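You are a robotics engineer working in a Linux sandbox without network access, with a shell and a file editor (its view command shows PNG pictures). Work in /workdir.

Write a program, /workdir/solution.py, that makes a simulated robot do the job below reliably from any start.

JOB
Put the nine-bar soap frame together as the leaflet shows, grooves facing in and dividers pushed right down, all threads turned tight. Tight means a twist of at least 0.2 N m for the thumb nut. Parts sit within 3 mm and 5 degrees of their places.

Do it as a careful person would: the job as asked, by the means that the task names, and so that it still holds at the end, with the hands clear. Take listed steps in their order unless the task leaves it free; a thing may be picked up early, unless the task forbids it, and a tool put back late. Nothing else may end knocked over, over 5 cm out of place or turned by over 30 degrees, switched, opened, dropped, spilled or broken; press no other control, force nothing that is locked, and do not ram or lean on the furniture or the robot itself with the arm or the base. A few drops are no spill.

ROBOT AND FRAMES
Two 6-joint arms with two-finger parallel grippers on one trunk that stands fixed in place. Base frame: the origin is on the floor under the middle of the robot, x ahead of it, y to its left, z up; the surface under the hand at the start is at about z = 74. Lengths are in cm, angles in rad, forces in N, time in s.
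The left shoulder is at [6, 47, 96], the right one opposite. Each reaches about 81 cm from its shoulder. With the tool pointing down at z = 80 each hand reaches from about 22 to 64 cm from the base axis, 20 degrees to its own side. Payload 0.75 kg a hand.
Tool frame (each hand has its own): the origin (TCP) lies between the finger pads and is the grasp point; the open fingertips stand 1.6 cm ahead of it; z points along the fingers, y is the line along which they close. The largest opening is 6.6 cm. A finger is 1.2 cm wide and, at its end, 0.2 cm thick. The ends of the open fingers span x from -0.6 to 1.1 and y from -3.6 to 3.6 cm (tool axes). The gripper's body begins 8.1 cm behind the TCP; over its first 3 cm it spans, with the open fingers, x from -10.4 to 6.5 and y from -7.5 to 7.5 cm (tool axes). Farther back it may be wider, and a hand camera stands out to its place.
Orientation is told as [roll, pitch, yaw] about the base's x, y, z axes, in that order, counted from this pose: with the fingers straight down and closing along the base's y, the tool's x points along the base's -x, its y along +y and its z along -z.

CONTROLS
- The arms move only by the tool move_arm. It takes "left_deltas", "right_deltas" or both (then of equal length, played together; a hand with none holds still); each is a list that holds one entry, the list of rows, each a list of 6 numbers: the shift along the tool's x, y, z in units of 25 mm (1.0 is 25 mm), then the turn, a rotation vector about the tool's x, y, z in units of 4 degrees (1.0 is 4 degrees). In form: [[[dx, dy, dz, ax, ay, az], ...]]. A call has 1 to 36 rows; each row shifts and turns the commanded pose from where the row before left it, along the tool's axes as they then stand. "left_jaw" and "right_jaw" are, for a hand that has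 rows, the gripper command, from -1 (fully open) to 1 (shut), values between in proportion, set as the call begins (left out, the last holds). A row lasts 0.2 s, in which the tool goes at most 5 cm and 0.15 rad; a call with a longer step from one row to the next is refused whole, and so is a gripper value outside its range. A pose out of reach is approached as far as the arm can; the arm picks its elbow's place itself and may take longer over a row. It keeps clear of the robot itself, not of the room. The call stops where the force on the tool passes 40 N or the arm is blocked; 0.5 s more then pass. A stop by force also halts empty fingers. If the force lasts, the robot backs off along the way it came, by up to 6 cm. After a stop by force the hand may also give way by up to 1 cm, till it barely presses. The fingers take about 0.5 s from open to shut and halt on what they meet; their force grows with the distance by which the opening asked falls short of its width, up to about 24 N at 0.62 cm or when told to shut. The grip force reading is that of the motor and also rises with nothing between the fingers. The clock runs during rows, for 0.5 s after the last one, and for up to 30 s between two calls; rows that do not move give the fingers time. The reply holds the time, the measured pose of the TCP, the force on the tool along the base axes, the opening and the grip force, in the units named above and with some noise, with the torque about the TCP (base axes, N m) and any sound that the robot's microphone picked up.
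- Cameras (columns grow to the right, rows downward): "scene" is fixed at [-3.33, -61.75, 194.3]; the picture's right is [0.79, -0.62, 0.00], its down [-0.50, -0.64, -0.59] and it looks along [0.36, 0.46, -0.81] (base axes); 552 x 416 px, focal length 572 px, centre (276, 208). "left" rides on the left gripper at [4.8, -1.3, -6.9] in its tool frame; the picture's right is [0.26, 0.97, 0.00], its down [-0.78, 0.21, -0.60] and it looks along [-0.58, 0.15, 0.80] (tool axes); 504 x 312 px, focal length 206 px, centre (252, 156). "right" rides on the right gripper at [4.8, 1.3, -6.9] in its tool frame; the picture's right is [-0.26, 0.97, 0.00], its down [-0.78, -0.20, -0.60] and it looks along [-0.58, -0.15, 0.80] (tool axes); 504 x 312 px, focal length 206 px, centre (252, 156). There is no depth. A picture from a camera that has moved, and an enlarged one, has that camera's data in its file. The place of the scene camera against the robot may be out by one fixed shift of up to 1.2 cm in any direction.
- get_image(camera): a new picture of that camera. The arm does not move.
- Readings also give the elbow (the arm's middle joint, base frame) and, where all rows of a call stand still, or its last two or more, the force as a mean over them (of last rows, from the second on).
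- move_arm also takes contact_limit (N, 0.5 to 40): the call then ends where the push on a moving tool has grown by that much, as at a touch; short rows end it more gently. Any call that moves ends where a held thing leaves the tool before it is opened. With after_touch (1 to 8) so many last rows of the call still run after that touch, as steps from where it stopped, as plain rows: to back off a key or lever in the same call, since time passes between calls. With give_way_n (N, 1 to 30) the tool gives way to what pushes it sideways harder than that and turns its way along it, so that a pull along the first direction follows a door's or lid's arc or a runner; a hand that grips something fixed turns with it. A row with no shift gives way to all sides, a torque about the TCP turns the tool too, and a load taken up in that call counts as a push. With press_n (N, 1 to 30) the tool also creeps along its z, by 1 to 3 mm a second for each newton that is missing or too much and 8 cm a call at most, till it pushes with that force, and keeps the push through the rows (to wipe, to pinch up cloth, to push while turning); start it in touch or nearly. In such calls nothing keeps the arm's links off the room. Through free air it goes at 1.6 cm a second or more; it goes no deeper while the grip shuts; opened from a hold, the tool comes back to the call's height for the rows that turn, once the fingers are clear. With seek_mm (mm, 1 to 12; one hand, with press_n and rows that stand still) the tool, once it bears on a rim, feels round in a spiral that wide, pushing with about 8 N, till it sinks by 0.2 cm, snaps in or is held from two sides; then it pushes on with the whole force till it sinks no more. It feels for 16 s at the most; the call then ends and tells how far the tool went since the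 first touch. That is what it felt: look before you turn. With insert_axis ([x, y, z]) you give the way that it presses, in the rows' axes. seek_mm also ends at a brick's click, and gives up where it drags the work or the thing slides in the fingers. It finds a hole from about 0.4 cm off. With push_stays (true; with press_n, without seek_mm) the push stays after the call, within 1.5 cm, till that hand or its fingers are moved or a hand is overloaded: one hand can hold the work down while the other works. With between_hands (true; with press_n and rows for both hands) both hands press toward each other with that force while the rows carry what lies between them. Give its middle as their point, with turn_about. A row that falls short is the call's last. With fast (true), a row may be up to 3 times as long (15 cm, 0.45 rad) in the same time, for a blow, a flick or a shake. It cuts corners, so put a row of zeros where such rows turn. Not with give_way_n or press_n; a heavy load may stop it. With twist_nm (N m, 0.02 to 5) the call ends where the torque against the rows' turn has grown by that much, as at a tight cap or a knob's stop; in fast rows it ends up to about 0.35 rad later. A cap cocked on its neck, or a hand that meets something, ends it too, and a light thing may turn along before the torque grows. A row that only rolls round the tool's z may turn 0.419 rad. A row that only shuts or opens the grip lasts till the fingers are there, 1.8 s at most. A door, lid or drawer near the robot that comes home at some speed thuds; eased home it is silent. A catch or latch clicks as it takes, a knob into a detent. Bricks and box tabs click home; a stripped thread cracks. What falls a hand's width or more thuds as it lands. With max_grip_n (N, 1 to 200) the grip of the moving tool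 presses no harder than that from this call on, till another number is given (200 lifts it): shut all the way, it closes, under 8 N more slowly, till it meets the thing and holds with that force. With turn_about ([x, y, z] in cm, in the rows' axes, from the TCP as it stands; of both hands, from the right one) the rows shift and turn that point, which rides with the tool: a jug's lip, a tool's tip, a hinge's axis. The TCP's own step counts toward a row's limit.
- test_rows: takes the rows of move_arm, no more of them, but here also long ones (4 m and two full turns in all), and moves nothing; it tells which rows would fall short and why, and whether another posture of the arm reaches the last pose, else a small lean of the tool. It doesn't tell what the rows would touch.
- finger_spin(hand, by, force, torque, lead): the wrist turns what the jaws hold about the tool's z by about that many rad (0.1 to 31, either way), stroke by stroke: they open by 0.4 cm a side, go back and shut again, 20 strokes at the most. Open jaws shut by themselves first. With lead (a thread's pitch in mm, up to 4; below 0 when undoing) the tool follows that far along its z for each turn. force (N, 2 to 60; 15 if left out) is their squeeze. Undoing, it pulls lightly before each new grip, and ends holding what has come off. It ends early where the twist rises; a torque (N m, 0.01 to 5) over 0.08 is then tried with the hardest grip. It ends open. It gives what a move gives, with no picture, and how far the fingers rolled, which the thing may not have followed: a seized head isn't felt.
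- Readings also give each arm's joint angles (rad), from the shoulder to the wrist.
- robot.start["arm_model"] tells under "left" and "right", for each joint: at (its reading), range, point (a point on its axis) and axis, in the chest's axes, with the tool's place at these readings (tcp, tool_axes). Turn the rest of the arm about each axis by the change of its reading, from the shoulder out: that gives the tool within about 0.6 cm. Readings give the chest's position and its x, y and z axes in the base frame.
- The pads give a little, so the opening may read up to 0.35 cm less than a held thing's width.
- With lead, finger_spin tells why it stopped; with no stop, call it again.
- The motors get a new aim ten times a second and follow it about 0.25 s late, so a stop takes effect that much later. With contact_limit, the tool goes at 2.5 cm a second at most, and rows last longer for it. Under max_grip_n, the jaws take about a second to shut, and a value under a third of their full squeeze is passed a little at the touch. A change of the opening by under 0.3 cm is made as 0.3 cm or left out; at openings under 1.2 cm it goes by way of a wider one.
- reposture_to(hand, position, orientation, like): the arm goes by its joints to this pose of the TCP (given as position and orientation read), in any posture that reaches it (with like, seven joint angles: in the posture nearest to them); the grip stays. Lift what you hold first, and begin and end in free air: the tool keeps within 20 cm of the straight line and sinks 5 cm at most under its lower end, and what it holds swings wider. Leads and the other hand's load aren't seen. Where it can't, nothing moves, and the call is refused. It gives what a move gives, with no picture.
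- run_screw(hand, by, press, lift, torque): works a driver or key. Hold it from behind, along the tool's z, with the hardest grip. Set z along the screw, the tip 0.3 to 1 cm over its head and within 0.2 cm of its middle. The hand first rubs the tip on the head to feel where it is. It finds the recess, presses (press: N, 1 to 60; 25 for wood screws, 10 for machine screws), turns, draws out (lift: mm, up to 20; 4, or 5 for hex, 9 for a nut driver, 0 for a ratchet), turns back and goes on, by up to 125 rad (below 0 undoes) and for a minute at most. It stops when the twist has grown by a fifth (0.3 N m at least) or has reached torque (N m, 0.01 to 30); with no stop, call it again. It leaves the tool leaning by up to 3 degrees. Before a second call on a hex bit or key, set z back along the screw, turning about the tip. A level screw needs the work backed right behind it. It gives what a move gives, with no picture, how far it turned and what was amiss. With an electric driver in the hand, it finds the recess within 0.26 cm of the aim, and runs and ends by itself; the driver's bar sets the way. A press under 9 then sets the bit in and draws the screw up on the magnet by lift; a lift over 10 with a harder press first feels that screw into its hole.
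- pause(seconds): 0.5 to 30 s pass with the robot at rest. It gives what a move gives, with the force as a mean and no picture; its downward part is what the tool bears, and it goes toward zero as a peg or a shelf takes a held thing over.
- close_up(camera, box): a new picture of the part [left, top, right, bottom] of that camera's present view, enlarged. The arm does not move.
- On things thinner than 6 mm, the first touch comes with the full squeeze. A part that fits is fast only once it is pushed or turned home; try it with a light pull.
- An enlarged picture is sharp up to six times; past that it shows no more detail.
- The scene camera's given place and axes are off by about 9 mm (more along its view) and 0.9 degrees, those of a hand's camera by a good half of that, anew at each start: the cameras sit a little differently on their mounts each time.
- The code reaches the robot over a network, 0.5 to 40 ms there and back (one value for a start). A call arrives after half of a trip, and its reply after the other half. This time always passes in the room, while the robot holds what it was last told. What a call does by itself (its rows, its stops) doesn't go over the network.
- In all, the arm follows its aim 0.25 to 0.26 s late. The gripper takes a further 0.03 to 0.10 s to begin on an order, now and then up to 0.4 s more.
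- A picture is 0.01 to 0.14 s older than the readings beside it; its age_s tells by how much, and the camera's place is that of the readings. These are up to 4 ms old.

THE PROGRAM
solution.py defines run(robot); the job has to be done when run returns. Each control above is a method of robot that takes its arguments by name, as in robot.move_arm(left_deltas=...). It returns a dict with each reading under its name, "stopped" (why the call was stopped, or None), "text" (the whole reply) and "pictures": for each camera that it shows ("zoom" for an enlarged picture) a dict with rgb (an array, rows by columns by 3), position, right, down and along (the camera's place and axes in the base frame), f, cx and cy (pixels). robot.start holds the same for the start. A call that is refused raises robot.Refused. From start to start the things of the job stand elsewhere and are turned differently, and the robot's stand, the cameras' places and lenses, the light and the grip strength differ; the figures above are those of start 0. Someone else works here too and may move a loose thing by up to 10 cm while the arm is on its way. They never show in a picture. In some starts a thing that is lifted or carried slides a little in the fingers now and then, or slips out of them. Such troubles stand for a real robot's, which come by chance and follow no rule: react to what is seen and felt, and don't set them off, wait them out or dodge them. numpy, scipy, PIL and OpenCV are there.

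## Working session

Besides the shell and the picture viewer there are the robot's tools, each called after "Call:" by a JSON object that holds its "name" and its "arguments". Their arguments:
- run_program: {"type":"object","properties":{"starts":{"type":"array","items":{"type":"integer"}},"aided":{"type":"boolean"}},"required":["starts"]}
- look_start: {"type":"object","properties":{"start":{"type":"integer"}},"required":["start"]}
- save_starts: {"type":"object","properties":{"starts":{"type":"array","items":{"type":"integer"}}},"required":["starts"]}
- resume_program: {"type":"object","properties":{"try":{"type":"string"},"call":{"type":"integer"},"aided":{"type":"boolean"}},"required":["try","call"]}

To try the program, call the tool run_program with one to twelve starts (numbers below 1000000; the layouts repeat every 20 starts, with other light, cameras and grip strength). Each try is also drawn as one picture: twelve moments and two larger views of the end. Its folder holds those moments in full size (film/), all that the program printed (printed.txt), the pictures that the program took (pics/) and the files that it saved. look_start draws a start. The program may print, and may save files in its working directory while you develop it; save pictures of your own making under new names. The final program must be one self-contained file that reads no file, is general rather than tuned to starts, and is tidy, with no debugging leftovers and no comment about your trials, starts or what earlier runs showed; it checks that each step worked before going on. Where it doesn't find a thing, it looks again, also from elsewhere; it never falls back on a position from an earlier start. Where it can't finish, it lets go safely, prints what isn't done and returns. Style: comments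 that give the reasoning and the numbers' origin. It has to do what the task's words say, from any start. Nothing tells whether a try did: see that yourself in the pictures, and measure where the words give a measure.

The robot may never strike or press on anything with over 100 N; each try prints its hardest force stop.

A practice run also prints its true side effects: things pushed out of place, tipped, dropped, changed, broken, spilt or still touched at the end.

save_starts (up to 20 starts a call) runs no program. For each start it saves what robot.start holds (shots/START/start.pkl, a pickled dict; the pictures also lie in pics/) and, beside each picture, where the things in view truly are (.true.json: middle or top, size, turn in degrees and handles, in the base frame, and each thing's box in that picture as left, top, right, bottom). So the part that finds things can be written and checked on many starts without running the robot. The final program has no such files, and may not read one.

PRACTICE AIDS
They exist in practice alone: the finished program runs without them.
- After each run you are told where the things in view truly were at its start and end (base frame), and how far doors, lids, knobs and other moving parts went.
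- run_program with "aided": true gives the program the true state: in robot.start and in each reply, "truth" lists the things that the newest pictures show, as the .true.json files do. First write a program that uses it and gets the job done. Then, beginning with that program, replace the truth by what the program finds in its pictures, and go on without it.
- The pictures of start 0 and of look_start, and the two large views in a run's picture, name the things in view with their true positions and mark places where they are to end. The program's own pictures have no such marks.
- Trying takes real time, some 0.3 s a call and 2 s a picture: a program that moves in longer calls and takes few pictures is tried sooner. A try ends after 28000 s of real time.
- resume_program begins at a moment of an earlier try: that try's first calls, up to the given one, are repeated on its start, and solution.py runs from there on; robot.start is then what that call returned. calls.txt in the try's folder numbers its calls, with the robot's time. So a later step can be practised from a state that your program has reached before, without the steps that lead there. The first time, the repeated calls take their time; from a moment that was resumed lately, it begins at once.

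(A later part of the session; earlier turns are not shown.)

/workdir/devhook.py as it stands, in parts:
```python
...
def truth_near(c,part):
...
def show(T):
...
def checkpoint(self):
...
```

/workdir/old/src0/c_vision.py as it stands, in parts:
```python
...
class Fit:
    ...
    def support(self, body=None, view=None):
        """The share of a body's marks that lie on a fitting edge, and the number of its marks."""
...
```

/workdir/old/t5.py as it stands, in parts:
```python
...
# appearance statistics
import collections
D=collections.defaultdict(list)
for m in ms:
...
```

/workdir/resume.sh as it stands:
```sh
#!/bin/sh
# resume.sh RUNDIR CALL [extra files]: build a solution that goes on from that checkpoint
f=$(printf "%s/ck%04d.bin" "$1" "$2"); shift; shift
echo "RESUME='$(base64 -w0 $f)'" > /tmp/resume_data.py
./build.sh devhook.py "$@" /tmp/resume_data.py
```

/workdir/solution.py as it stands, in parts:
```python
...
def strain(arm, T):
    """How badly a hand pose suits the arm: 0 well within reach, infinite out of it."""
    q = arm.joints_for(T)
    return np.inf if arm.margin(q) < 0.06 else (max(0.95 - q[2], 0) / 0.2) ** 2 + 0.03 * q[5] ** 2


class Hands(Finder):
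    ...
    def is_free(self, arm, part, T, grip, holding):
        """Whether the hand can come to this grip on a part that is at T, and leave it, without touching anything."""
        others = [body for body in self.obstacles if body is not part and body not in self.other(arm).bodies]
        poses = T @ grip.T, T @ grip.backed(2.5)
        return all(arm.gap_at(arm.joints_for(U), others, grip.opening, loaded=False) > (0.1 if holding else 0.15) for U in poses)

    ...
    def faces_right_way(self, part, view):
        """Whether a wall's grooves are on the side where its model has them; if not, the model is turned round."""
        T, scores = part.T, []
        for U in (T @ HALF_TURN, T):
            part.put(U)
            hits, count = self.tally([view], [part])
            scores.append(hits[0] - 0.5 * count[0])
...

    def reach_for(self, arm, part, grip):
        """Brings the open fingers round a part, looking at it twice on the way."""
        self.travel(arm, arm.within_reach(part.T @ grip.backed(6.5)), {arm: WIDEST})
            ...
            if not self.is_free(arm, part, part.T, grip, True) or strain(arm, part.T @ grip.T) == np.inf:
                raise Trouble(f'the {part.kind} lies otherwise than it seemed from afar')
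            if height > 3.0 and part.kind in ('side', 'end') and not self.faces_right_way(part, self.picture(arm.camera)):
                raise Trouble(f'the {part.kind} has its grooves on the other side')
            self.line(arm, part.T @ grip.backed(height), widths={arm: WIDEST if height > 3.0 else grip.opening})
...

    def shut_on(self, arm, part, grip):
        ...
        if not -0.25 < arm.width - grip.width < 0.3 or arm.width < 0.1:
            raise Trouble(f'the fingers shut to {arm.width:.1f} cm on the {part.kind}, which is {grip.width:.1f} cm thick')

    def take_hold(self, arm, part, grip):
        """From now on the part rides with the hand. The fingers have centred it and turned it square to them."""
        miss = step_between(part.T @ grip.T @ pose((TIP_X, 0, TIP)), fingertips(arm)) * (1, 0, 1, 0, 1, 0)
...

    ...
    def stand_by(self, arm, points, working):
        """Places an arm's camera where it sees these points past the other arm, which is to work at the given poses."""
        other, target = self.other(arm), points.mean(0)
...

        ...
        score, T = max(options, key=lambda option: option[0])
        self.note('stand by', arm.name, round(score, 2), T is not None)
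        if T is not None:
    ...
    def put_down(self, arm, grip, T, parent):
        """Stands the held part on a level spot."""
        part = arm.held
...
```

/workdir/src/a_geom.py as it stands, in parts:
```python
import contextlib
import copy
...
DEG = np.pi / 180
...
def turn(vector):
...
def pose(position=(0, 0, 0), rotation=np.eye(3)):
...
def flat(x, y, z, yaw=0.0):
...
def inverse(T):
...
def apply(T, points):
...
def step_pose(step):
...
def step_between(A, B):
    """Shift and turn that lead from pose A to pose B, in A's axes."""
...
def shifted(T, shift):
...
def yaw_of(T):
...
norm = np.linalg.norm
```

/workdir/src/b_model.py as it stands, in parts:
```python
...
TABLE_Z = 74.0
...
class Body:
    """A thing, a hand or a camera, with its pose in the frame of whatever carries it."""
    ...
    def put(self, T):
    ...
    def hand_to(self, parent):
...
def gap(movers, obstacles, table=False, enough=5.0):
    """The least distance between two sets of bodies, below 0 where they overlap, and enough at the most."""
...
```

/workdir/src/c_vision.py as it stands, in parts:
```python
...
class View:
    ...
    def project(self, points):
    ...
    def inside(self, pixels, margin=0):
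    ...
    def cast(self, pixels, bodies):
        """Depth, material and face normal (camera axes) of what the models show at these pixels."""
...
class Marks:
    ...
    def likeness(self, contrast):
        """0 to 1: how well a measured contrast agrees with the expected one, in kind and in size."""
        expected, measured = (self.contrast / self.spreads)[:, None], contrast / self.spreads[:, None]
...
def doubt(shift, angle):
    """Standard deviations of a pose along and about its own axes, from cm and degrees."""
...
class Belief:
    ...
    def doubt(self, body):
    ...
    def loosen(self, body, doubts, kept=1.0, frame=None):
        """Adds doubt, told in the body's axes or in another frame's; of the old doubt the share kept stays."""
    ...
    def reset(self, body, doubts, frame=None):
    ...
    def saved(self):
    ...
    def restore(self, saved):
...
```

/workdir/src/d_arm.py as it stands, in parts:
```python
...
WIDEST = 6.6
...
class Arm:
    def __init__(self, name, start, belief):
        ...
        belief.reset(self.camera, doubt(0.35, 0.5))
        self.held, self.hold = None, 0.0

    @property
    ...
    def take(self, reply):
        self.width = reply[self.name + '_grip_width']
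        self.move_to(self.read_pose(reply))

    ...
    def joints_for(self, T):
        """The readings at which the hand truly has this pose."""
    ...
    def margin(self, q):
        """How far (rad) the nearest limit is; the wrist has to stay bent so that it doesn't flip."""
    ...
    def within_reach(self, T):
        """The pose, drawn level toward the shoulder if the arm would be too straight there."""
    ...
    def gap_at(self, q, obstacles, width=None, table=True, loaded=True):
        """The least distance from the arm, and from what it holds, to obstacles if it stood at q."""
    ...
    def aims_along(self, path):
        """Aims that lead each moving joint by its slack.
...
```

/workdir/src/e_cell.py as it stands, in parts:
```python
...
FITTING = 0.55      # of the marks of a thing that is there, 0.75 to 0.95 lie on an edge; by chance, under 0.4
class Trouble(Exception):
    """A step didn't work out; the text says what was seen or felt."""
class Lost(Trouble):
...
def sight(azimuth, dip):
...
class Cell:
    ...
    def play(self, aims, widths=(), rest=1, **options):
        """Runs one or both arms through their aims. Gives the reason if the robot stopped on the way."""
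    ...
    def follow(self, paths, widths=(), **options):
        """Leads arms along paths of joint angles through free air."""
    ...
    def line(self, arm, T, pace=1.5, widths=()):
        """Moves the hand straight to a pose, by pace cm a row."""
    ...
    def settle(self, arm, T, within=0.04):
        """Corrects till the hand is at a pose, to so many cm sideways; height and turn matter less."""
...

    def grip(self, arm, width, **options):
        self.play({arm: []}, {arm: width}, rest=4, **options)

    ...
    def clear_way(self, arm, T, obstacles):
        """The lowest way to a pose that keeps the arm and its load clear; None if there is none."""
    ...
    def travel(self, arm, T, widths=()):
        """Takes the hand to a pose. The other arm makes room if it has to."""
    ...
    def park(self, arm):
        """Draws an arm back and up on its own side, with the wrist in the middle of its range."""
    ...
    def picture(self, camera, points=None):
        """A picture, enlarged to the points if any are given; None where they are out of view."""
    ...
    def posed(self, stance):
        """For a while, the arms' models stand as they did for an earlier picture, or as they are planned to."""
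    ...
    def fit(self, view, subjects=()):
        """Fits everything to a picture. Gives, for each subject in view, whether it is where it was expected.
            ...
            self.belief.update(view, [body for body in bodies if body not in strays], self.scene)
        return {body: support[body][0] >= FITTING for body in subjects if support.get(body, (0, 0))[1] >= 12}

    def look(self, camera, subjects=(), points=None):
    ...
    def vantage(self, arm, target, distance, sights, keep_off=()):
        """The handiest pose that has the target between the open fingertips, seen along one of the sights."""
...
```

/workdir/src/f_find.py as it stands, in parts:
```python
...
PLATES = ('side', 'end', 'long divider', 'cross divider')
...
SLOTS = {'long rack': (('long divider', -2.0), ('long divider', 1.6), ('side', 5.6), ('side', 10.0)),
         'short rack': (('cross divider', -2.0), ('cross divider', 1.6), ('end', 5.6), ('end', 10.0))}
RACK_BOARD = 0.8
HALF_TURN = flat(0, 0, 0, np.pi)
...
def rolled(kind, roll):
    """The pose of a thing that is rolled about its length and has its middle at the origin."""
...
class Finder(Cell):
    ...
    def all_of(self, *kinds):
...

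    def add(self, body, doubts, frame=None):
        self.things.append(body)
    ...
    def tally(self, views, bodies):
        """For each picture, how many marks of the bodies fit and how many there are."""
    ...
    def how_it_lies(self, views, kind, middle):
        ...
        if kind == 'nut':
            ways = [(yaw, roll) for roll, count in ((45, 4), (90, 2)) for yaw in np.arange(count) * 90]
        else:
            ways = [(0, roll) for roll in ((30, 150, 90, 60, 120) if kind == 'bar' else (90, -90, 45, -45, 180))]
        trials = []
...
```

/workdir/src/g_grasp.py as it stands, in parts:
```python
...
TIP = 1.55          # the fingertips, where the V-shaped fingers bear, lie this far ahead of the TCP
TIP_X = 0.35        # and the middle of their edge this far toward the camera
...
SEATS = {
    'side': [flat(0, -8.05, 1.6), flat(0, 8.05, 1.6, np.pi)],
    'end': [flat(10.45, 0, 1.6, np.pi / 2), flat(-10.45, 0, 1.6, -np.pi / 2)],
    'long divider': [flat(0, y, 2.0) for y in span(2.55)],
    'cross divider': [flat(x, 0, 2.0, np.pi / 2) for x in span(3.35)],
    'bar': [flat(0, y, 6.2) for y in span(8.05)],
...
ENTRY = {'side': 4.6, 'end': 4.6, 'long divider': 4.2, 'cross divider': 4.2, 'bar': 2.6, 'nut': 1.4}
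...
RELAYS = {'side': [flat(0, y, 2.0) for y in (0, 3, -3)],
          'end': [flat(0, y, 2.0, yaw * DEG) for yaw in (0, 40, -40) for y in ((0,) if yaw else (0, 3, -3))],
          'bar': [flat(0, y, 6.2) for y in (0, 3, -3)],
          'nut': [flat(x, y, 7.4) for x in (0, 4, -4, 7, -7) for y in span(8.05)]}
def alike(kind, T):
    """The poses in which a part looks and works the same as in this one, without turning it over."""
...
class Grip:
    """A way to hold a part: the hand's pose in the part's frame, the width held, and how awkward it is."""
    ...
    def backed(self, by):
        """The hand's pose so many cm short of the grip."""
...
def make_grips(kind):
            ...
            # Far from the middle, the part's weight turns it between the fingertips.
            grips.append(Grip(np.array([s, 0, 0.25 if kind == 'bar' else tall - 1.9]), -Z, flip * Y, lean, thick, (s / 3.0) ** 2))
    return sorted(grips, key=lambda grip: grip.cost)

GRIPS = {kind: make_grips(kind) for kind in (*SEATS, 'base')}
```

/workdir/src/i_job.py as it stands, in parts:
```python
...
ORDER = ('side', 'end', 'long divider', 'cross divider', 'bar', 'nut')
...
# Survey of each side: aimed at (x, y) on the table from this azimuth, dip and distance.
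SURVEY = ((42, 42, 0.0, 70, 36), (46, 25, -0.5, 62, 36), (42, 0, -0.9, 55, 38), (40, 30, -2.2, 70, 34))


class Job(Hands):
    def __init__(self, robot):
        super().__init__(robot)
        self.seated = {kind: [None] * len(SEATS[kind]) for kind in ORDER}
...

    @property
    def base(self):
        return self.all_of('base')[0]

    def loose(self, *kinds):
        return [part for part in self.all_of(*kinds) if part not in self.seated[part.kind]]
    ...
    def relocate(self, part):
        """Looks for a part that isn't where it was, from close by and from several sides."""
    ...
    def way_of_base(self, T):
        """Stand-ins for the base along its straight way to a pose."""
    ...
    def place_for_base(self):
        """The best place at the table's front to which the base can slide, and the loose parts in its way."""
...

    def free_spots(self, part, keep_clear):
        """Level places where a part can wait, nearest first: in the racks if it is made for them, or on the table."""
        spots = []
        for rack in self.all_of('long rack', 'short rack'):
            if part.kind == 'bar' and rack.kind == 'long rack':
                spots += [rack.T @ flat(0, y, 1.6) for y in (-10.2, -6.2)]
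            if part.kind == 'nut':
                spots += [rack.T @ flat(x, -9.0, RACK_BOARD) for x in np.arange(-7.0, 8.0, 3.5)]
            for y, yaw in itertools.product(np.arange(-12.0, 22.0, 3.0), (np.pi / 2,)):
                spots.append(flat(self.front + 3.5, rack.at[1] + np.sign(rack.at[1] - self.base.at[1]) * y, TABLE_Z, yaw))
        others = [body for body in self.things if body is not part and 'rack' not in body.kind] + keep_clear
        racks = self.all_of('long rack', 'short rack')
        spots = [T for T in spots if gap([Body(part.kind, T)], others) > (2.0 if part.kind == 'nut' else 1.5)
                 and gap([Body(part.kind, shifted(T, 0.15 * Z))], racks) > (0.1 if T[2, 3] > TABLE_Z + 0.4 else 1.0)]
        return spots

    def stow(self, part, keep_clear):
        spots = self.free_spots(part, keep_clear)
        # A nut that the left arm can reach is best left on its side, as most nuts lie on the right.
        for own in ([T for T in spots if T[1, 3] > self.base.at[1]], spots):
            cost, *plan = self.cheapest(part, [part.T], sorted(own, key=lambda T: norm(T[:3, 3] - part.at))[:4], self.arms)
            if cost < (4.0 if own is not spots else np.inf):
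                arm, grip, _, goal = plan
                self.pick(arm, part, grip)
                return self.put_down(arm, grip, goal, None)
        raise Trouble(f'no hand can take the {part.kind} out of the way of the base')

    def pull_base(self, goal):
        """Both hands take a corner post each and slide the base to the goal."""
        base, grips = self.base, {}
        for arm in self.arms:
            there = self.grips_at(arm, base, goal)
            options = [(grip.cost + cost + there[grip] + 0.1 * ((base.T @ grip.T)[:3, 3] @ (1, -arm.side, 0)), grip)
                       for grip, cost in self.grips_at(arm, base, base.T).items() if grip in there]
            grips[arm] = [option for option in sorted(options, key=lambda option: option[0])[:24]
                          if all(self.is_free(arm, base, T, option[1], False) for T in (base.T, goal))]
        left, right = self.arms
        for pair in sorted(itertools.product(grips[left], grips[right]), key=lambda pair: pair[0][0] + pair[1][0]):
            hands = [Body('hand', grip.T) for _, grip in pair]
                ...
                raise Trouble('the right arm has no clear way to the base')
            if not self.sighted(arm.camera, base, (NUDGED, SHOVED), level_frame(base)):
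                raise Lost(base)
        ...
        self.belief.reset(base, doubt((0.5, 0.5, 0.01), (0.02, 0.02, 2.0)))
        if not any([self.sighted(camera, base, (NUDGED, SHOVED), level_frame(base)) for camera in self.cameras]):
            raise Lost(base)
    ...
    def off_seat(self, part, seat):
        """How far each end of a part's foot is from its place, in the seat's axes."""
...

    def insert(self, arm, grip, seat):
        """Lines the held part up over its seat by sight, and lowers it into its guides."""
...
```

```bash
cd /workdir
cp -r src old/src_0330 && python3 - <<'E'
p='src/d_arm.py';s=open(p).read()
s=s.replace("        self.held, self.hold = None, 0.0\n","        self.held, self.grip, self.hold = None, None, 0.0     # what it holds, how, and at what opening\n")
s=s.replace("""        self.width = reply[self.name + '_grip_width']
""","""        self.width, self.torque = reply[self.name + '_grip_width'], np.array(reply[self.name + '_ft_torque'])
""")
open(p,'w').write(s)

p='src/e_cell.py';s=open(p).read()
s=s.replace("    def grip(self, arm, width, **options):\n        self.play({arm: []}, {arm: width}, rest=4, **options)","    def jaws(self, arm, width):\n        self.play({arm: []}, {arm: width}, rest=4)")
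open(p,'w').write(s)

p='src/f_find.py';s=open(p).read()
s=s.replace("((30, 150, 90, 60, 120) if kind == 'bar'","((30, -30, 90, 60, -60) if kind == 'bar'")
s=s.replace("ways = [(yaw, roll) for roll, count in ((45, 4), (90, 2)) for yaw in np.arange(count) * 90]","ways = [(yaw, roll) for roll, count in ((180, 1), (40, 4), (90, 4)) for yaw in np.arange(count) * 90]")
open(p,'w').write(s)

p='src/g_grasp.py';s=open(p).read()
s=s.replace("""            grips.append(Grip(np.array([s, 0, 0.25 if kind == 'bar' else tall - 1.9]), -Z, flip * Y, lean, thick, (s / 3.0) ** 2))
""","""            cost = (s / 3.0) ** 2
            grips.append(Grip(np.array([s, 0, 0.25 if kind == 'bar' else tall - 1.9]), -Z, flip * Y, lean, thick, cost))
            # A part that lies on its side is taken edge to edge, leaving room for the other hand.
            for side in (1, -1) if 3 <= abs(s) <= 5 else ():
                depth = thick / 2 - min(0.2 + 0.1 * thick, 0.6 * thick)
                grips.append(Grip(np.array([s, side * depth, tall / 2]), side * Y, flip * Z, lean, tall, cost))
""")
open(p,'w').write(s)
E
cat > src/h_hands.py <<'E'


# ---------------------------------------------------------------------------------------------
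# Handling: choosing grips, taking parts, passing them on, setting them down
# ---------------------------------------------------------------------------------------------

NUDGED = doubt((0.12, 0.12, 0.02), (0.2, 0.1, 0.5))     # a thing at rest may have been brushed against
SHOVED = doubt((0.8, 0.8, 0.05), (1.0, 0.3, 4.0))
IN_HAND = doubt((0.04, 0.02, 0.04), (1.5, 1.0, 0.5))    # about the fingertips; a plate rocks between them
SLID = doubt((0.5, 0.05, 0.5), (4.0, 8.0, 2.0))

Plan = collections.namedtuple('Plan', 'cost part arm grip start goal', defaults=[None] * 5)
NO_PLAN = Plan(np.inf)


def cost_of(option):
    return option[0]


def fingertips(arm):
    return arm.hand.T @ pose((TIP_X, 0, TIP))


def level_frame(body):
    return flat(*body.middle, yaw_of(body.T))


def strain(arm, T):
    """How badly a hand pose suits the arm: 0 well within reach, infinite out of it."""
    q = arm.joints_for(T)
    return np.inf if arm.margin(q) < 0.06 else (max(0.95 - q[2], 0) / 0.2) ** 2 + 0.03 * q[5] ** 2


class Hands(Finder):
    def holder(self, part):
        return next((arm for arm in self.arms if arm.held is part), None)

    def sighted(self, camera, body, points=None, first=1.0):
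        """Whether a picture shows a body, which may have moved a little or, failing that, more; None if out of view."""
        arm = self.holder(body)
        little, more, frame = (IN_HAND, SLID, fingertips(arm)) if arm else (NUDGED, SHOVED, level_frame(body))
        view = self.picture(camera, points)
        for slack in (first * little, more) if view else ():
            before = self.belief.saved()
            self.belief.loosen(body, slack, frame=frame)
            verdict = self.fit(view, [body]).get(body)
            if verdict is not False:
                return verdict
            self.belief.restore(before)
        return False if view else None

    def shown(self, camera, points):
        """Those of the points that are in a camera's view and not behind an arm."""
        lens = self.lenses[camera]
        pixels = lens.project(points)
        depth = apply(inverse(camera.T), points)[:, 2]
        arms = [body for arm in self.arms for body in (arm.fingers if arm.camera is camera else arm.bodies)]
        return points[lens.inside(pixels) & (depth > 2.0) & (lens.cast(pixels, arms)[0] > depth - 0.3)]

    def measure(self, arm, body, first=1.0):
        """Finds where a body is against what is near it, with every camera that sees it. Gives their verdicts."""
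        own = body.shape.points
        points = apply(body.T, np.vstack([own, own + np.sign(own - body.shape.middle) * (1.5, 1.0, 0) - 3.0 * Z]))
        seen = []
        for camera in (self.other(arm).camera, arm.camera, self.scene_camera):
            shown = self.shown(camera, points)
            if len(shown) > 0.05 * len(points):
                seen.append(self.sighted(camera, body, shown, 0.0 if any(seen) else first))
        self.note('measured', seen)
        return seen

    def measure_held(self, arm, first=1.0):
        self.check_hold(arm)
        if not any(self.measure(arm, arm.held, first)):
            raise Lost(arm.held)

    def is_free(self, arm, part, T, grip):
        """Whether the hand can come to this grip on a part that is at T, and leave it, without touching anything."""
        others = [body for body in self.obstacles if body is not part and body not in self.other(arm).bodies]
        poses = T @ grip.T, T @ grip.backed(2.5)
        return all(arm.gap_at(arm.joints_for(U), others, grip.opening, loaded=False) > 0.1 for U in poses)

    def grips_at(self, arm, part, T):
        """The cost of each of a part's grips that the arm can reach, and lift, with the part at T."""
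        costs = {}
        for grip in [arm.grip] if arm.held is part else GRIPS[part.kind]:
            U = T @ grip.T
            cost = strain(arm, U) if U[2, 2] < -0.5 else np.inf
            if cost < np.inf:
                cost += 0.3 * strain(arm, shifted(U, 5 * Z))
            if cost < np.inf:
                costs[grip] = cost
        return costs

    def cheapest(self, starts, goals, arms):
        """The best plan to bring one of some (part, pose) starts to one of the goals, with one grip."""
        plans, sample_part = [], starts[0][0]
        for arm in [arm for arm in arms if self.holder(sample_part) in (None, arm)]:
            ends = [(U, self.grips_at(arm, sample_part, U)) for goal in goals for U in alike(sample_part.kind, goal)]
            for part, T in starts:
                for grip, cost in ({arm.grip: 0.0} if arm.held is part else self.grips_at(arm, part, T)).items():
                    plans += [Plan(grip.cost + cost + costs[grip], part, arm, grip, T, U) for U, costs in ends if grip in costs]
        known = {}
        for plan in sorted(plans, key=cost_of):
            for T in (plan.goal,) if plan.arm.held is plan.part else (plan.start, plan.goal):
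                key = plan.arm, plan.grip, id(T)
                if key not in known:
                    known[key] = self.is_free(plan.arm, plan.part, T, plan.grip)
                if not known[key]:
                    break
            else:
                return plan
        return NO_PLAN

    def meeting(self, part, goals):
        """A plan to lift a lying part and one to take it over in the air, with a grip that suits one of the goals."""
        options = []
        for giver in [arm for arm in self.arms if self.holder(part) in (None, arm)]:
            taker = self.other(giver)
            lifts = {giver.grip: 0.0} if giver.held is part else self.grips_at(giver, part, part.T)
            lifts = [grip for grip in sorted(lifts, key=lambda grip: grip.cost + lifts[grip])
                     if giver.held is part or self.is_free(giver, part, part.T, grip)][:8]
            onward = {}
            for U in [U for goal in goals for U in alike(part.kind, goal)] if lifts else ():
                for grip, cost in self.grips_at(taker, part, U).items():
                    onward[grip] = min(cost + grip.cost, onward.get(grip, np.inf))
            for T in MEETINGS[part.kind] if onward else ():
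                gives = [(grip.cost + strain(giver, T @ grip.T), grip) for grip in lifts if (T @ grip.T)[2, 2] < -0.3]
                takes = self.grips_at(taker, part, T) if min(gives, key=cost_of, default=NO_PLAN)[0] < np.inf else {}
                options += [(first + takes[grip] + onward[grip], giver, lift, grip, T)
                            for first, lift in gives if first < np.inf for grip in takes if grip in onward]
        for cost, giver, lift, grip, T in sorted(options, key=cost_of)[:600]:
            taker = self.other(giver)
            with self.posed([(giver, giver.joints_for(T @ lift.T), lift.opening)]):
                if all(taker.gap_at(taker.joints_for(T @ grip.backed(by)), giver.bodies, opening) > 0.8
                       for by, opening in ((0.0, grip.opening), (3.0, WIDEST))):
                    return Plan(cost, part, giver, lift, part.T, T), grip
        return NO_PLAN, None

    def faces_right_way(self, part, view):
        """Whether a wall's grooves are on the side where its model has them; if not, the model is turned round."""
        T, scores = part.T, []
        for U in (T @ HALF_TURN, T):
            part.put(U)
            hits, count = self.tally([view], [part])
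            scores.append(hits[0] - 0.5 * count[0])
        self.note('grooves', scores)
        if scores[0] > scores[1] + 3:
            part.put(T @ HALF_TURN)
            self.belief.reset(part, NUDGED)
        return scores[0] <= scores[1] + 3

    def reach_for(self, arm, part, grip):
        """Brings the open fingers round a part, looking at it twice on the way."""
        self.travel(arm, arm.within_reach(part.T @ grip.backed(6.5)), {arm: WIDEST})
        for height in (3.2, 3.0):
            if not self.sighted(arm.camera, part):
                raise Lost(part)
            if not self.is_free(arm, part, part.T, grip) or strain(arm, part.T @ grip.T) == np.inf:
                raise Trouble(f'the {part.kind} lies otherwise than it seemed from afar')
            if height > 3.0 and part.kind in ('side', 'end') and not self.holder(part):
                if not self.faces_right_way(part, self.picture(arm.camera)):
                    raise Trouble(f'the {part.kind} has its grooves on the other side')
            self.line(arm, part.T @ grip.backed(height), widths={arm: WIDEST if height > 3.0 else grip.opening})
        self.settle(arm, part.T @ grip.backed(3.0), 0.12)
        self.line(arm, part.T @ grip.T, 1.0)
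        self.settle(arm, part.T @ grip.T, 0.06)
        if grip.width > 10 * part.shape.size[1]:
            # A divider that lies flat is only 3 mm high: the fingertips have to rest on the table.
            self.line(arm, part.T @ grip.backed(-0.5), 0.5)

    def shut_on(self, arm, part, grip):
        self.jaws(arm, 0.0)
        self.note('shut', part.kind, arm.width, show(inverse(part.T @ grip.T) @ arm.hand.T))
        if not -0.35 < arm.width - grip.width < 0.3 or arm.width < 0.1:
            raise Trouble(f'the fingers shut to {arm.width:.1f} cm on the {part.kind}, which is {grip.width:.1f} cm thick')

    def take_hold(self, arm, part, grip):
        """From now on the part rides with the hand. The fingers have centred it and turned it square to them."""
        miss = step_between(part.T @ grip.T @ pose((TIP_X, 0, TIP)), fingertips(arm)) * (1, 0, 1, 0, 1, 0)
        part.parent, arm.held, arm.grip, arm.hold = arm.hand, part, grip, arm.width
        part.local = inverse(grip.T @ pose((TIP_X, 0, TIP)) @ step_pose(miss) @ pose((-TIP_X, 0, -TIP)))
        self.belief.reset(part, doubt((0.1, 0.04, 0.1), (2.0, 1.5, 1.0)), fingertips(arm))

    def pick(self, plan):
        arm, part = plan.arm, plan.part
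        if arm.held is not part:
            self.reach_for(arm, part, plan.grip)
            self.shut_on(arm, part, plan.grip)
            height = 6.0 if part.parent is self.base else 3.5
            self.take_hold(arm, part, plan.grip)
            self.line(arm, arm.within_reach(shifted(arm.hand.T, height * Z)), 1.0)
        self.check_hold(arm)

    def has_slipped(self, arm):
        """Fingers that have lost their part shut further. A nut that turns from its corners to its flats takes 0.2 cm."""
        return arm.held and arm.width < max(arm.hold - 0.5, 0.08)

    def check_hold(self, arm):
        if self.has_slipped(arm):
            raise Lost(arm.held)

    def back_off(self, arm, opening, way=Z):
        """Opens the fingers a little, draws the hand clear and opens them fully."""
        self.jaws(arm, opening)
        self.line(arm, arm.within_reach(shifted(arm.hand.T, 3.0 * way)), 1.0)
        self.line(arm, arm.within_reach(shifted(arm.hand.T, 4.0 * way)), widths={arm: WIDEST})

    def let_go(self, arm, parent):
        part, arm.held = arm.held, None
        part.hand_to(parent)
        self.back_off(arm, arm.grip.opening)

    def hand_over(self, plan, grip):
        """Carries the held part to the meeting place, where the other hand takes it."""
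        giver, taker, part = plan.arm, self.other(plan.arm), plan.part
        self.travel(giver, plan.goal @ inverse(part.local))
        self.reach_for(taker, part, grip)
        self.check_hold(giver)
        self.shut_on(taker, part, grip)
        away = -part.T[:3, :3] @ giver.grip.toward
        self.take_hold(taker, part, grip)
        giver.held = None
        self.back_off(giver, giver.grip.opening, away)
        self.check_hold(taker)

    def stand_by(self, arm, points, working):
        """Places an arm's camera where it sees these points past the other arm, which is to work at the given poses."""
        other, target = self.other(arm), points.mean(0)
        ghosts = []
        for T in working:
            with self.posed([(other, other.joints_for(T), other.width)]):
                ghosts += [Body(body.kind, body.T) for body in other.bodies]
        lens = copy.copy(self.lenses[arm.camera])

        def worth(T):
            lens.camera = Body('camera', T @ arm.camera.local)
            depth = apply(inverse(lens.camera.T), points)[:, 2]
            pixels = lens.project(points)
            own = [Body(finger.kind, T @ finger.local) for finger in arm.fingers]
            shown = lens.cast(pixels, ghosts[:len(other.bodies)] + own)[0] > depth
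            return np.mean(shown & lens.inside(pixels)) - depth.mean() / 100

        straight = np.arctan2(*(target - arm.mount.at)[1::-1])
        options = [(worth(arm.hand.T) + 0.12, None)] if arm.gap_at(arm.q, ghosts, table=False) > 2.0 else []
        for off, (distance, dip) in itertools.product((0, 0.5, -0.5, 1.0, -1.0), ((22, 42), (30, 40), (40, 38))):
            T = self.vantage(arm, target, distance, [sight(straight + off, dip * DEG)], ghosts)
            if T is not None:
                options.append((worth(T), T))
        for score, T in sorted(options, key=lambda option: -option[0]):
            path = T is not None and self.clear_way(arm, T, self.obstacles)
            self.note('stand by', arm.name, round(score, 2), T is None or bool(path))
            if path:
                self.follow({arm: path}, {arm: WIDEST})
            if path or T is None:
                return
        self.park(arm)

    def carried_to(self, arm, T):
        """The hand's pose that brings the held part's foot to T. How a plate rocks between the fingers is left alone."""
        local = arm.held.local
        closing = local[1, :3] * np.sign(local[1, 1])
        rocked = np.arctan2(closing[2], closing[1]) * (arm.held.kind in PLATES and abs(closing[1]) > 0.9)
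        return T @ inverse(local @ pose(rotation=turn(X * rocked)))

    def put_down(self, arm, T, parent):
        """Stands the held part on a level spot."""
        part = arm.held
        self.travel(arm, arm.within_reach(self.carried_to(arm, shifted(T, 3.0 * Z))))
        self.stand_by(self.other(arm), apply(T, part.shape.corners), [arm.hand.T, self.carried_to(arm, T)])
        self.measure_held(arm)
        self.line(arm, self.carried_to(arm, shifted(T, 0.8 * Z)), 1.0)
        self.settle(arm, self.carried_to(arm, shifted(T, 0.8 * Z)), 0.08)
        self.line(arm, self.carried_to(arm, shifted(T, -0.25 * Z)), 0.5)
        self.check_hold(arm)
        self.let_go(arm, parent)
        part.put(T)
        self.belief.reset(part, doubt((0.25, 0.25, 0.03), (0.5, 0.3, 2.0)), level_frame(part))
        if not self.sighted(arm.camera, part):
            raise Lost(part)
        self.note('put down', part.kind, part.middle, truth_near(self, part))
E
python3 - <<'E'
p='/workdir/src/a_geom.py';s=open(p).read()
s=s.replace("import contextlib","import collections\nimport contextlib")
open(p,'w').write(s)
p='/workdir/src/e_cell.py';s=open(p).read()
s=s.replace("return {body: support[body][0] >= FITTING for","return {body: bool(support[body][0] >= FITTING) for")
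open(p,'w').write(s)
p='/workdir/src/g_grasp.py';s=open(p).read()
s+='''# Poses in the air, between the arms, at which a part that lay on its side can change hands.
MEETINGS = {kind: [flat(x, y, TABLE_Z + 22, yaw) @ rolled(kind, roll) for x, y, yaw, roll in itertools.product(
    (30, 36), (0, 8, -8), np.arange(0, 360, 30) * DEG, (45 * DEG, -45 * DEG))] for kind in SEATS}
'''
open(p,'w').write(s)

p='/workdir/src/i_job.py';s=open(p).read()
# ---- stow
a=s.index("    def free_spots(");b=s.index("    def pull_base(")
s=s[:a]+'''    def free_spots(self, part, keep_clear):
        """Level places where a part can wait: in its rack, or on the strip of table before the racks."""
        spots, racks = [], self.all_of('long rack', 'short rack')
        for rack in racks:
            spots += [rack.T @ flat(0, y, RACK_BOARD) @ HALF_TURN for kind, y in SLOTS[rack.kind] if kind == part.kind]
            if part.kind == 'bar' and rack.kind == 'long rack':
                spots += [rack.T @ flat(0, y, 1.6) for y in (-10.2, -6.2)]
            if part.kind == 'nut':
                spots += [rack.T @ flat(x, -9.0, RACK_BOARD) for x in np.arange(-7.0, 8.0, 3.5)]
            if part.kind in ('bar', 'nut'):
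                spots += [flat(self.front + 3.5, rack.at[1] + y, TABLE_Z, np.pi / 2) for y in np.arange(-12.0, 13.0, 3.0)
                          if part.kind == 'nut' or abs(y) < 4]
        others = [body for body in self.things if body is not part and body not in racks] + keep_clear
        return [T for T in spots if gap([Body(part.kind, T)], others) > (2.0 if part.kind == 'nut' else 1.5) and (
            part.kind in PLATES or gap([Body(part.kind, shifted(T, 0.15 * Z))], racks) > (0.1 if T[2, 3] > TABLE_Z else 1.0))]

    def stow(self, part, keep_clear):
        """Takes a loose part out of the way."""
        spots = sorted(self.free_spots(part, keep_clear), key=lambda T: norm(T[:3, 3] - part.at))
        # A nut that the left arm can reach is best left on its side, as most nuts lie on the right.
        plan = self.cheapest([(part, part.T)], [T for T in spots if T[1, 3] > self.base.at[1]][:4], self.arms)
        if plan.cost > 4.0:
            plan = self.cheapest([(part, part.T)], spots[:6], self.arms)
        if plan is NO_PLAN:
            return self.turn_upright([part], spots)
        self.pick(plan)
        self.put_down(plan.arm, plan.goal, None)

    def turn_upright(self, parts, goals):
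        """Passes a part that no single grip can bring to a goal from one hand to the other."""
        plan, grip = min((self.meeting(part, goals) for part in parts), key=lambda option: option[0].cost)
        if plan is NO_PLAN:
            raise Trouble(f'no hand can bring a {parts[0].kind} from where it lies to where it has to go')
        self.note('handover', plan.arm.name, round(plan.cost, 1), show(plan.grip.T), show(grip.T), show(plan.goal))
        self.pick(plan)
        self.hand_over(plan, grip)

'''+s[b:]
s=s.replace("self.is_free(arm, base, T, option[1], False)","self.is_free(arm, base, T, option[1])")
s=s.replace("if not self.sighted(arm.camera, base, (NUDGED, SHOVED), level_frame(base)):","if not self.sighted(arm.camera, base):")
s=s.replace("if not any([self.sighted(camera, base, (NUDGED, SHOVED), level_frame(base)) for camera in self.cameras]):","if not any([self.sighted(camera, base) for camera in self.cameras]):")
s=s.replace("""    @property
    def base(self):
        return self.all_of('base')[0]

""","")
a=s.index("    def insert(")
s=s[:a]+'''    def insert(self, arm, seat):
        """Lines the held part up over its seat by sight, lowers it into its guides and pushes it down."""
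        part, base = arm.held, self.base
        entry = ENTRY[part.kind]

        def over(height):
            return self.carried_to(arm, base.T @ pose(height * Z) @ seat)

        self.travel(arm, arm.within_reach(over(entry + 3.0)))
        guides = apply(base.T @ pose(entry * Z) @ seat, part.shape.corners)
        self.stand_by(self.other(arm), guides, [over(entry + 0.7), over(entry + 3.0), over(0)])
        for _ in range(4):
            self.belief.loosen(base, NUDGED * (1, 1, 0, 0, 0, 0.5))
            for _ in range(5):
                self.measure_held(arm)
                miss = self.off_seat(part, seat)
                self.note('over', part.kind, miss.ravel())
                if np.abs(miss[:, :2]).max() < 0.07 and np.abs(miss[:, 2] - entry - 0.7).max() < 0.4:
                    break
                self.line(arm, over(entry + 0.7), 1.0)
                self.settle(arm, over(entry + 0.7))
            self.line(arm, over(max(entry - 1.2, 0.3)), 0.5)
            self.measure_held(arm, 2.5)
            miss = self.off_seat(part, seat)
            self.note('entered', miss.ravel())
            if miss[:, 2].max() < entry - 0.4 and np.abs(miss[:, :2]).max() < 0.25:
                break
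            self.line(arm, shifted(arm.hand.T, (entry + 1.0 - miss[:, 2].min()) * Z), 1.0)
        else:
            raise Trouble(f'the {part.kind} does not go into its guides')
        if part.kind != 'nut':
            self.line(arm, over(-0.4), 0.7)
            # The arm is a spring of some 4 N per cm: aiming 1.5 cm deeper is a firm, safe push.
            self.play({arm: [arm.joints_for(over(-depth)) for depth in (1.0, 2.0, 2.0, 2.0, 1.0, 0.0)]})
            self.note('down', self.off_seat(part, seat).ravel())

    def is_seated(self, arm, part, seat):
        """Looks at a part that has been let go in its seat. A nut stands 0.6 cm high till it is turned down."""
        part.put(self.base.T @ seat @ pose(0.6 * Z * (part.kind == 'nut')))
        self.belief.reset(part, doubt((0.1, 0.1, 0.25), (1.5, 1.0, 0.4)))
        if not any(self.measure(arm, part, 0.0)):
            raise Lost(part)
        miss = self.off_seat(part, seat)
        self.note('seated', part.kind, miss.ravel(), truth_near(self, part))
        return np.abs(miss[:, :2]).max() < 0.3 and miss[:, 2].max() < (1.0 if part.kind == 'nut' else 0.3)

    def fit_next(self, kind):
        """Brings one more part of a kind to a free seat, or at least a step nearer to it."""
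        base = self.base
        parts = [part for part in self.loose(kind) if self.holder(part)] or self.loose(kind)
        starts = [(part, part.T) for part in parts]
        free = [k for k, part in enumerate(self.seated[kind]) if part is None]
        goals, relays = [base.T @ SEATS[kind][k] for k in free], [base.T @ T for T in RELAYS.get(kind, ())]
        plan = direct = self.cheapest(starts, goals, self.arms)
        for arm in self.arms if direct.cost > 7.0 and relays else ():
            stand_in = Body(kind)
            onward = self.cheapest([(stand_in, T) for T in relays if gap([Body(kind, shifted(T, 0.3 * Z))], self.loose(kind)) > 0.5],
                                   goals, [self.other(arm)])
            if onward is not NO_PLAN:
                first = self.cheapest(starts, [onward.start], [arm])
                plan = min(plan, first._replace(cost=first.cost + onward.cost + 4.0), key=cost_of)
        if plan.cost == np.inf:
            return self.turn_upright(parts, goals + relays)
        arm, part, seat = plan.arm, plan.part, inverse(base.T) @ plan.goal
        self.note('plan', kind, arm.name, round(plan.cost, 1), plan is direct, show(plan.grip.T))
        self.pick(plan)
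        if plan is not direct:
            return self.put_down(arm, base.T @ seat, base)
        self.insert(arm, seat)
        self.let_go(arm, base)
        if not self.is_seated(arm, part, seat):
            raise Trouble(f'the {kind} does not sit in its place')
        self.seated[kind][min(free, key=lambda k: norm(SEATS[kind][k][:3, 3] - seat[:3, 3]))] = part
        if kind != 'nut':
            # Its guides hold it to within a millimetre, which makes it a landmark for the next parts.
            part.local = seat
            self.belief.reset(part, doubt((0.06, 0.04, 0.02), (0.7, 0.1, 0.2)))

    def stroke_for(self, arm, nut):
        """The longest clockwise stroke that an arm can make with a nut on its stud: (worth, grip, first and last angle).

        Upright, the wrist gives nearly a full turn. At a far stud the hand has to lean, which leaves a part of one.
        """
        best = (0.0, None, None)
        for lean in np.array([0, 8, -8, 16, -16, 23, -23, 30, -30, 36, -36]) * DEG:
            grip, run, last = Grip(0.65 * Z, -Z, Y, lean, 2.6, 0), [], None
            for angle in -np.arange(72) * 10 * DEG:
                U = flat(*nut.at, angle) @ grip.T
                q = arm.joints_for(U)
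                run = (run if run and np.abs(q - last).max() < 0.6 else []) + [angle] if strain(arm, U) < 1.5 else []
                last = q
                if run and run[0] - run[-1] - 2 * abs(lean) > best[0]:
                    best = (run[0] - run[-1] - 2 * abs(lean), grip, (run[0], run[-1]))
        return best

    def tighten(self, nut, seat):
        """Runs a nut down its stud, stroke by stroke, till the wrist feels it tight."""
        base = self.base
        worth, grip, angles, arm = max(((*self.stroke_for(arm, nut), arm) for arm in self.arms), key=cost_of)
        if not worth:
            raise Trouble('no hand can turn the nut on this stud')
        first, last = angles
        height, turned, twist = np.clip(self.off_seat(nut, seat)[0, 2], 0, 0.65), 0.0, 0.0
        self.note('tighten', arm.name, show(grip.T), round(first - last, 2), height)

        def at(angle, lift=0.0):
            sunk = min(turned * PITCH / (2 * np.pi), height)
            return flat(*apply(base.T, seat[:3, 3] + (height - sunk + lift) * Z), angle) @ grip.T

        def arc(start, end, lift=0.0):
            return [arm.joints_for(at(angle, lift)) for angle in np.linspace(start, end, int(abs(end - start) / 0.125) + 2)[1:]]

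        self.travel(arm, arm.within_reach(at(first, 4.0)), {arm: WIDEST})
        self.stand_by(self.other(arm), nut.corners, [at(angle) for angle in np.linspace(first, last, 9)])
        if not any(self.measure(arm, nut)):
            raise Lost(nut)
        self.line(arm, at(first), 1.0, {arm: grip.opening})
        while twist < TIGHT and turned < MOST_TURNING:
            self.settle(arm, at(first), 0.06)
            self.shut_on(arm, nut, grip)
            angle = first
            while twist < TIGHT and angle > last + 0.05:
                # Once the nut bears, the twist grows by up to 0.5 N m per rad; so it is read after every short piece.
                piece = min(0.7 if twist < 0.15 else 0.2, angle - last)
                aims = arm.aims_along(arc(angle, angle - piece, -0.1))[:-1]
                if self.play({arm: aims}, rest=0) or arm.width < 2.0:
                    raise Trouble('the fingers came off the nut')
                angle, turned, twist = angle - piece, turned + piece, -arm.torque @ arm.hand.T[:3, 2]
                if twist > 0.13: self.note('twist', round(turned, 1), round(twist, 2), arm.width, show(inverse(at(angle)) @ arm.hand.T))
            self.play({arm: [arm.q]}, {arm: grip.opening}, rest=2)
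            if twist < TIGHT:
                self.follow({arm: arc(angle, first)})
                self.belief.loosen(base, NUDGED * (0.5, 0.5, 0, 0, 0, 0.5))
                self.belief.loosen(nut, doubt((0.01, 0.01, 0.1), (0.1, 0.1, 15.0)))
                self.look(self.other(arm).camera, points=base.corners)
        self.back_off(arm, grip.opening)
        nut.local = seat @ pose(max(height - turned * PITCH / (2 * np.pi), 0) * Z)
        self.belief.reset(nut, doubt((0.03, 0.03, 0.25), (0.5, 0.5, 15.0)))
        self.belief.loosen(base, NUDGED * (2, 2, 0, 0, 0, 2))
        seen = any(self.measure(arm, nut, 0.0))
        self.note('tight', round(turned, 1), round(twist, 2), self.off_seat(nut, seat)[0], truth_near(self, nut))
        if twist < TIGHT or not seen or self.off_seat(nut, seat)[0, 2] > 0.3:
            raise Trouble(f'after {turned:.0f} rad the nut is not tight on its bar')
        self.tight.append(nut)

    def next_step(self):
        """Does the first thing that is still to be done; False when nothing is."""
        if not any(self.seated['side']) and not any(part.parent is self.base or self.holder(part) for part in self.all_of('side')):
            goal, in_way = self.place_for_base()
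            self.note('base goal', goal is not None and show(goal), in_way)
            in_way = [arm.held for arm in self.arms if arm.held] or in_way
            if in_way:
                self.stow(in_way[0], self.way_of_base(self.base.T if goal is None else goal))
                return True
            if goal is not None:
                self.pull_base(goal)
                return True
        for kind in ORDER:
            if None in self.seated[kind]:
                if not self.loose(kind):
                    raise Trouble(f'a {kind} is nowhere to be seen')
                self.fit_next(kind)
                return True
        for nut, seat in zip(self.seated['nut'], SEATS['nut']):
            if nut not in self.tight:
                self.tighten(nut, seat)
                return True
        return False

    def recover(self, trouble):
        """Draws the hands clear after a step went wrong, and looks for whatever went missing."""
        lost = [trouble.part] if isinstance(trouble, Lost) else []
        for arm in self.arms:
            if self.has_slipped(arm):
                lost, arm.held = [arm.held], None
                lost[0].hand_to(None)
            if arm.hand.at[2] < TABLE_Z + 13:
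                if arm.held:
                    self.line(arm, arm.within_reach(shifted(arm.hand.T, 6.0 * Z)), 1.0)
                else:
                    self.back_off(arm, min(arm.width + 1.4, WIDEST))
        for part in lost:
            if not self.holder(part):
                self.relocate(part)

    def work(self):
        for _ in range(6):
            try:
                while self.next_step():
                    self.checkpoint()
                break
            except Trouble as trouble:
                self.note('TROUBLE', trouble)
                self.recover(trouble)
        for arm in self.arms:
            self.park(arm)
'''
s=s.replace("""

class Job(Hands):""","""PITCH = 0.1         # the studs' thread, from how far a nut sinks in a turn
MOST_TURNING = 55.0     # a nut that is dropped on runs down in about 40 rad
# The twist to be read at the wrist: the 0.2 N m asked for, plus the wrist's friction and noise and a margin.
# The fingers slip, and the frame starts to turn on the table, at about 0.6 N m.
TIGHT = 0.4


class Job(Hands):""")
s=s.replace("40, 30, -2.2, 70, 34))\n","40, 30, -2.2, 70, 34))\n")
open(p,'w').write(s)
p='/workdir/src/f_find.py';s=open(p).read()
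s=s.replace("""    def add(self, body""","""    @property
    def base(self):
        return self.all_of('base')[0]

    def add(self, body""")
open(p,'w').write(s)
E
./resume.sh runs/020_start20 654
```

```text
(no output)
```

Call:
{"name": "resume_program", "arguments": {"try": "020_start20", "call": 654, "aided": true}}

```text
start 20: the program ran to its end; ended at 2855 s after 1099 calls; force stops 0; side effects: none; picture: runs/024_start20/film.png
truly, at the start (base frame, cm): frame base middle [51.7, -1.7, 78.4], turned 170.0 degrees; frame side middle [53.2, 30.9, 77.1], turned -88.0 degrees; frame side middle [57.6, 31.0, 77.1], turned -88.0 degrees; frame end middle [53.8, -27.5, 77.1], turned -90.0 degrees; frame end middle [58.2, -27.5, 77.1], turned -90.0 degrees; long divider middle [45.6, 30.7, 76.9], turned -88.0 degrees; long divider middle [49.2, 30.8, 76.9], turned -88.0 degrees; cross divider middle [46.2, -27.5, 76.9], turned -90.0 degrees; cross divider middle [49.8, -27.5, 76.9], turned -90.0 degrees; clamp bar middle [41.4, 30.5, 76.2], turned -88.0 degrees; clamp bar middle [30.6, 28.8, 74.6], turned -95.0 degrees; thumb nut middle [32.0, -6.2, 74.8], turned -146.0 degrees; thumb nut middle [39.7, -25.1, 75.6], turned 90.0 degrees; thumb nut middle [38.5, -30.6, 75.6], turned -5.0 degrees; thumb nut middle [69.7, -37.5, 74.8], turned -123.0 degrees; long parts rack middle [47.6, 30.7, 75.1], turned -88.0 degrees
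truly, at the end (base frame, cm): frame base middle [39.7, -0.6, 78.4], turned 177.0 degrees; frame side middle [40.1, 7.4, 77.9], turned -3.0 degrees; frame side middle [39.3, -8.7, 77.9], turned 177.0 degrees; frame end middle [29.3, -0.2, 77.9], turned 87.0 degrees; frame end middle [50.1, -1.1, 77.9], turned -93.0 degrees; long divider middle [39.8, 1.9, 78.1], turned -3.0 degrees; long divider middle [39.6, -3.2, 78.1], turned 177.0 degrees; cross divider middle [36.4, -0.5, 78.1], turned -93.0 degrees; cross divider middle [43.1, -0.8, 78.1], turned -93.0 degrees; clamp bar middle [39.4, -8.7, 80.8], turned 177.0 degrees; clamp bar middle [39.9, 7.3, 80.8], turned -3.0 degrees; thumb nut middle [28.2, 8.0, 82.2], turned 139.0 degrees; thumb nut middle [27.5, -8.1, 82.2], turned 47.0 degrees; thumb nut middle [51.1, -9.2, 82.2], turned -103.0 degrees; thumb nut middle [51.8, 6.9, 82.2], turned -179.0 degrees; long parts rack middle [47.5, 30.7, 75.1], turned -88.0 degrees
asured [True, True]
[1751 1157s] tight 39.3 0.49 [0.01 0.03 0.01] TRUE [51.8, 6.9, 82.2] y-179.0 t0
[1751 1157s] checkpoint t 2842.5
[1753 1160s] end
```

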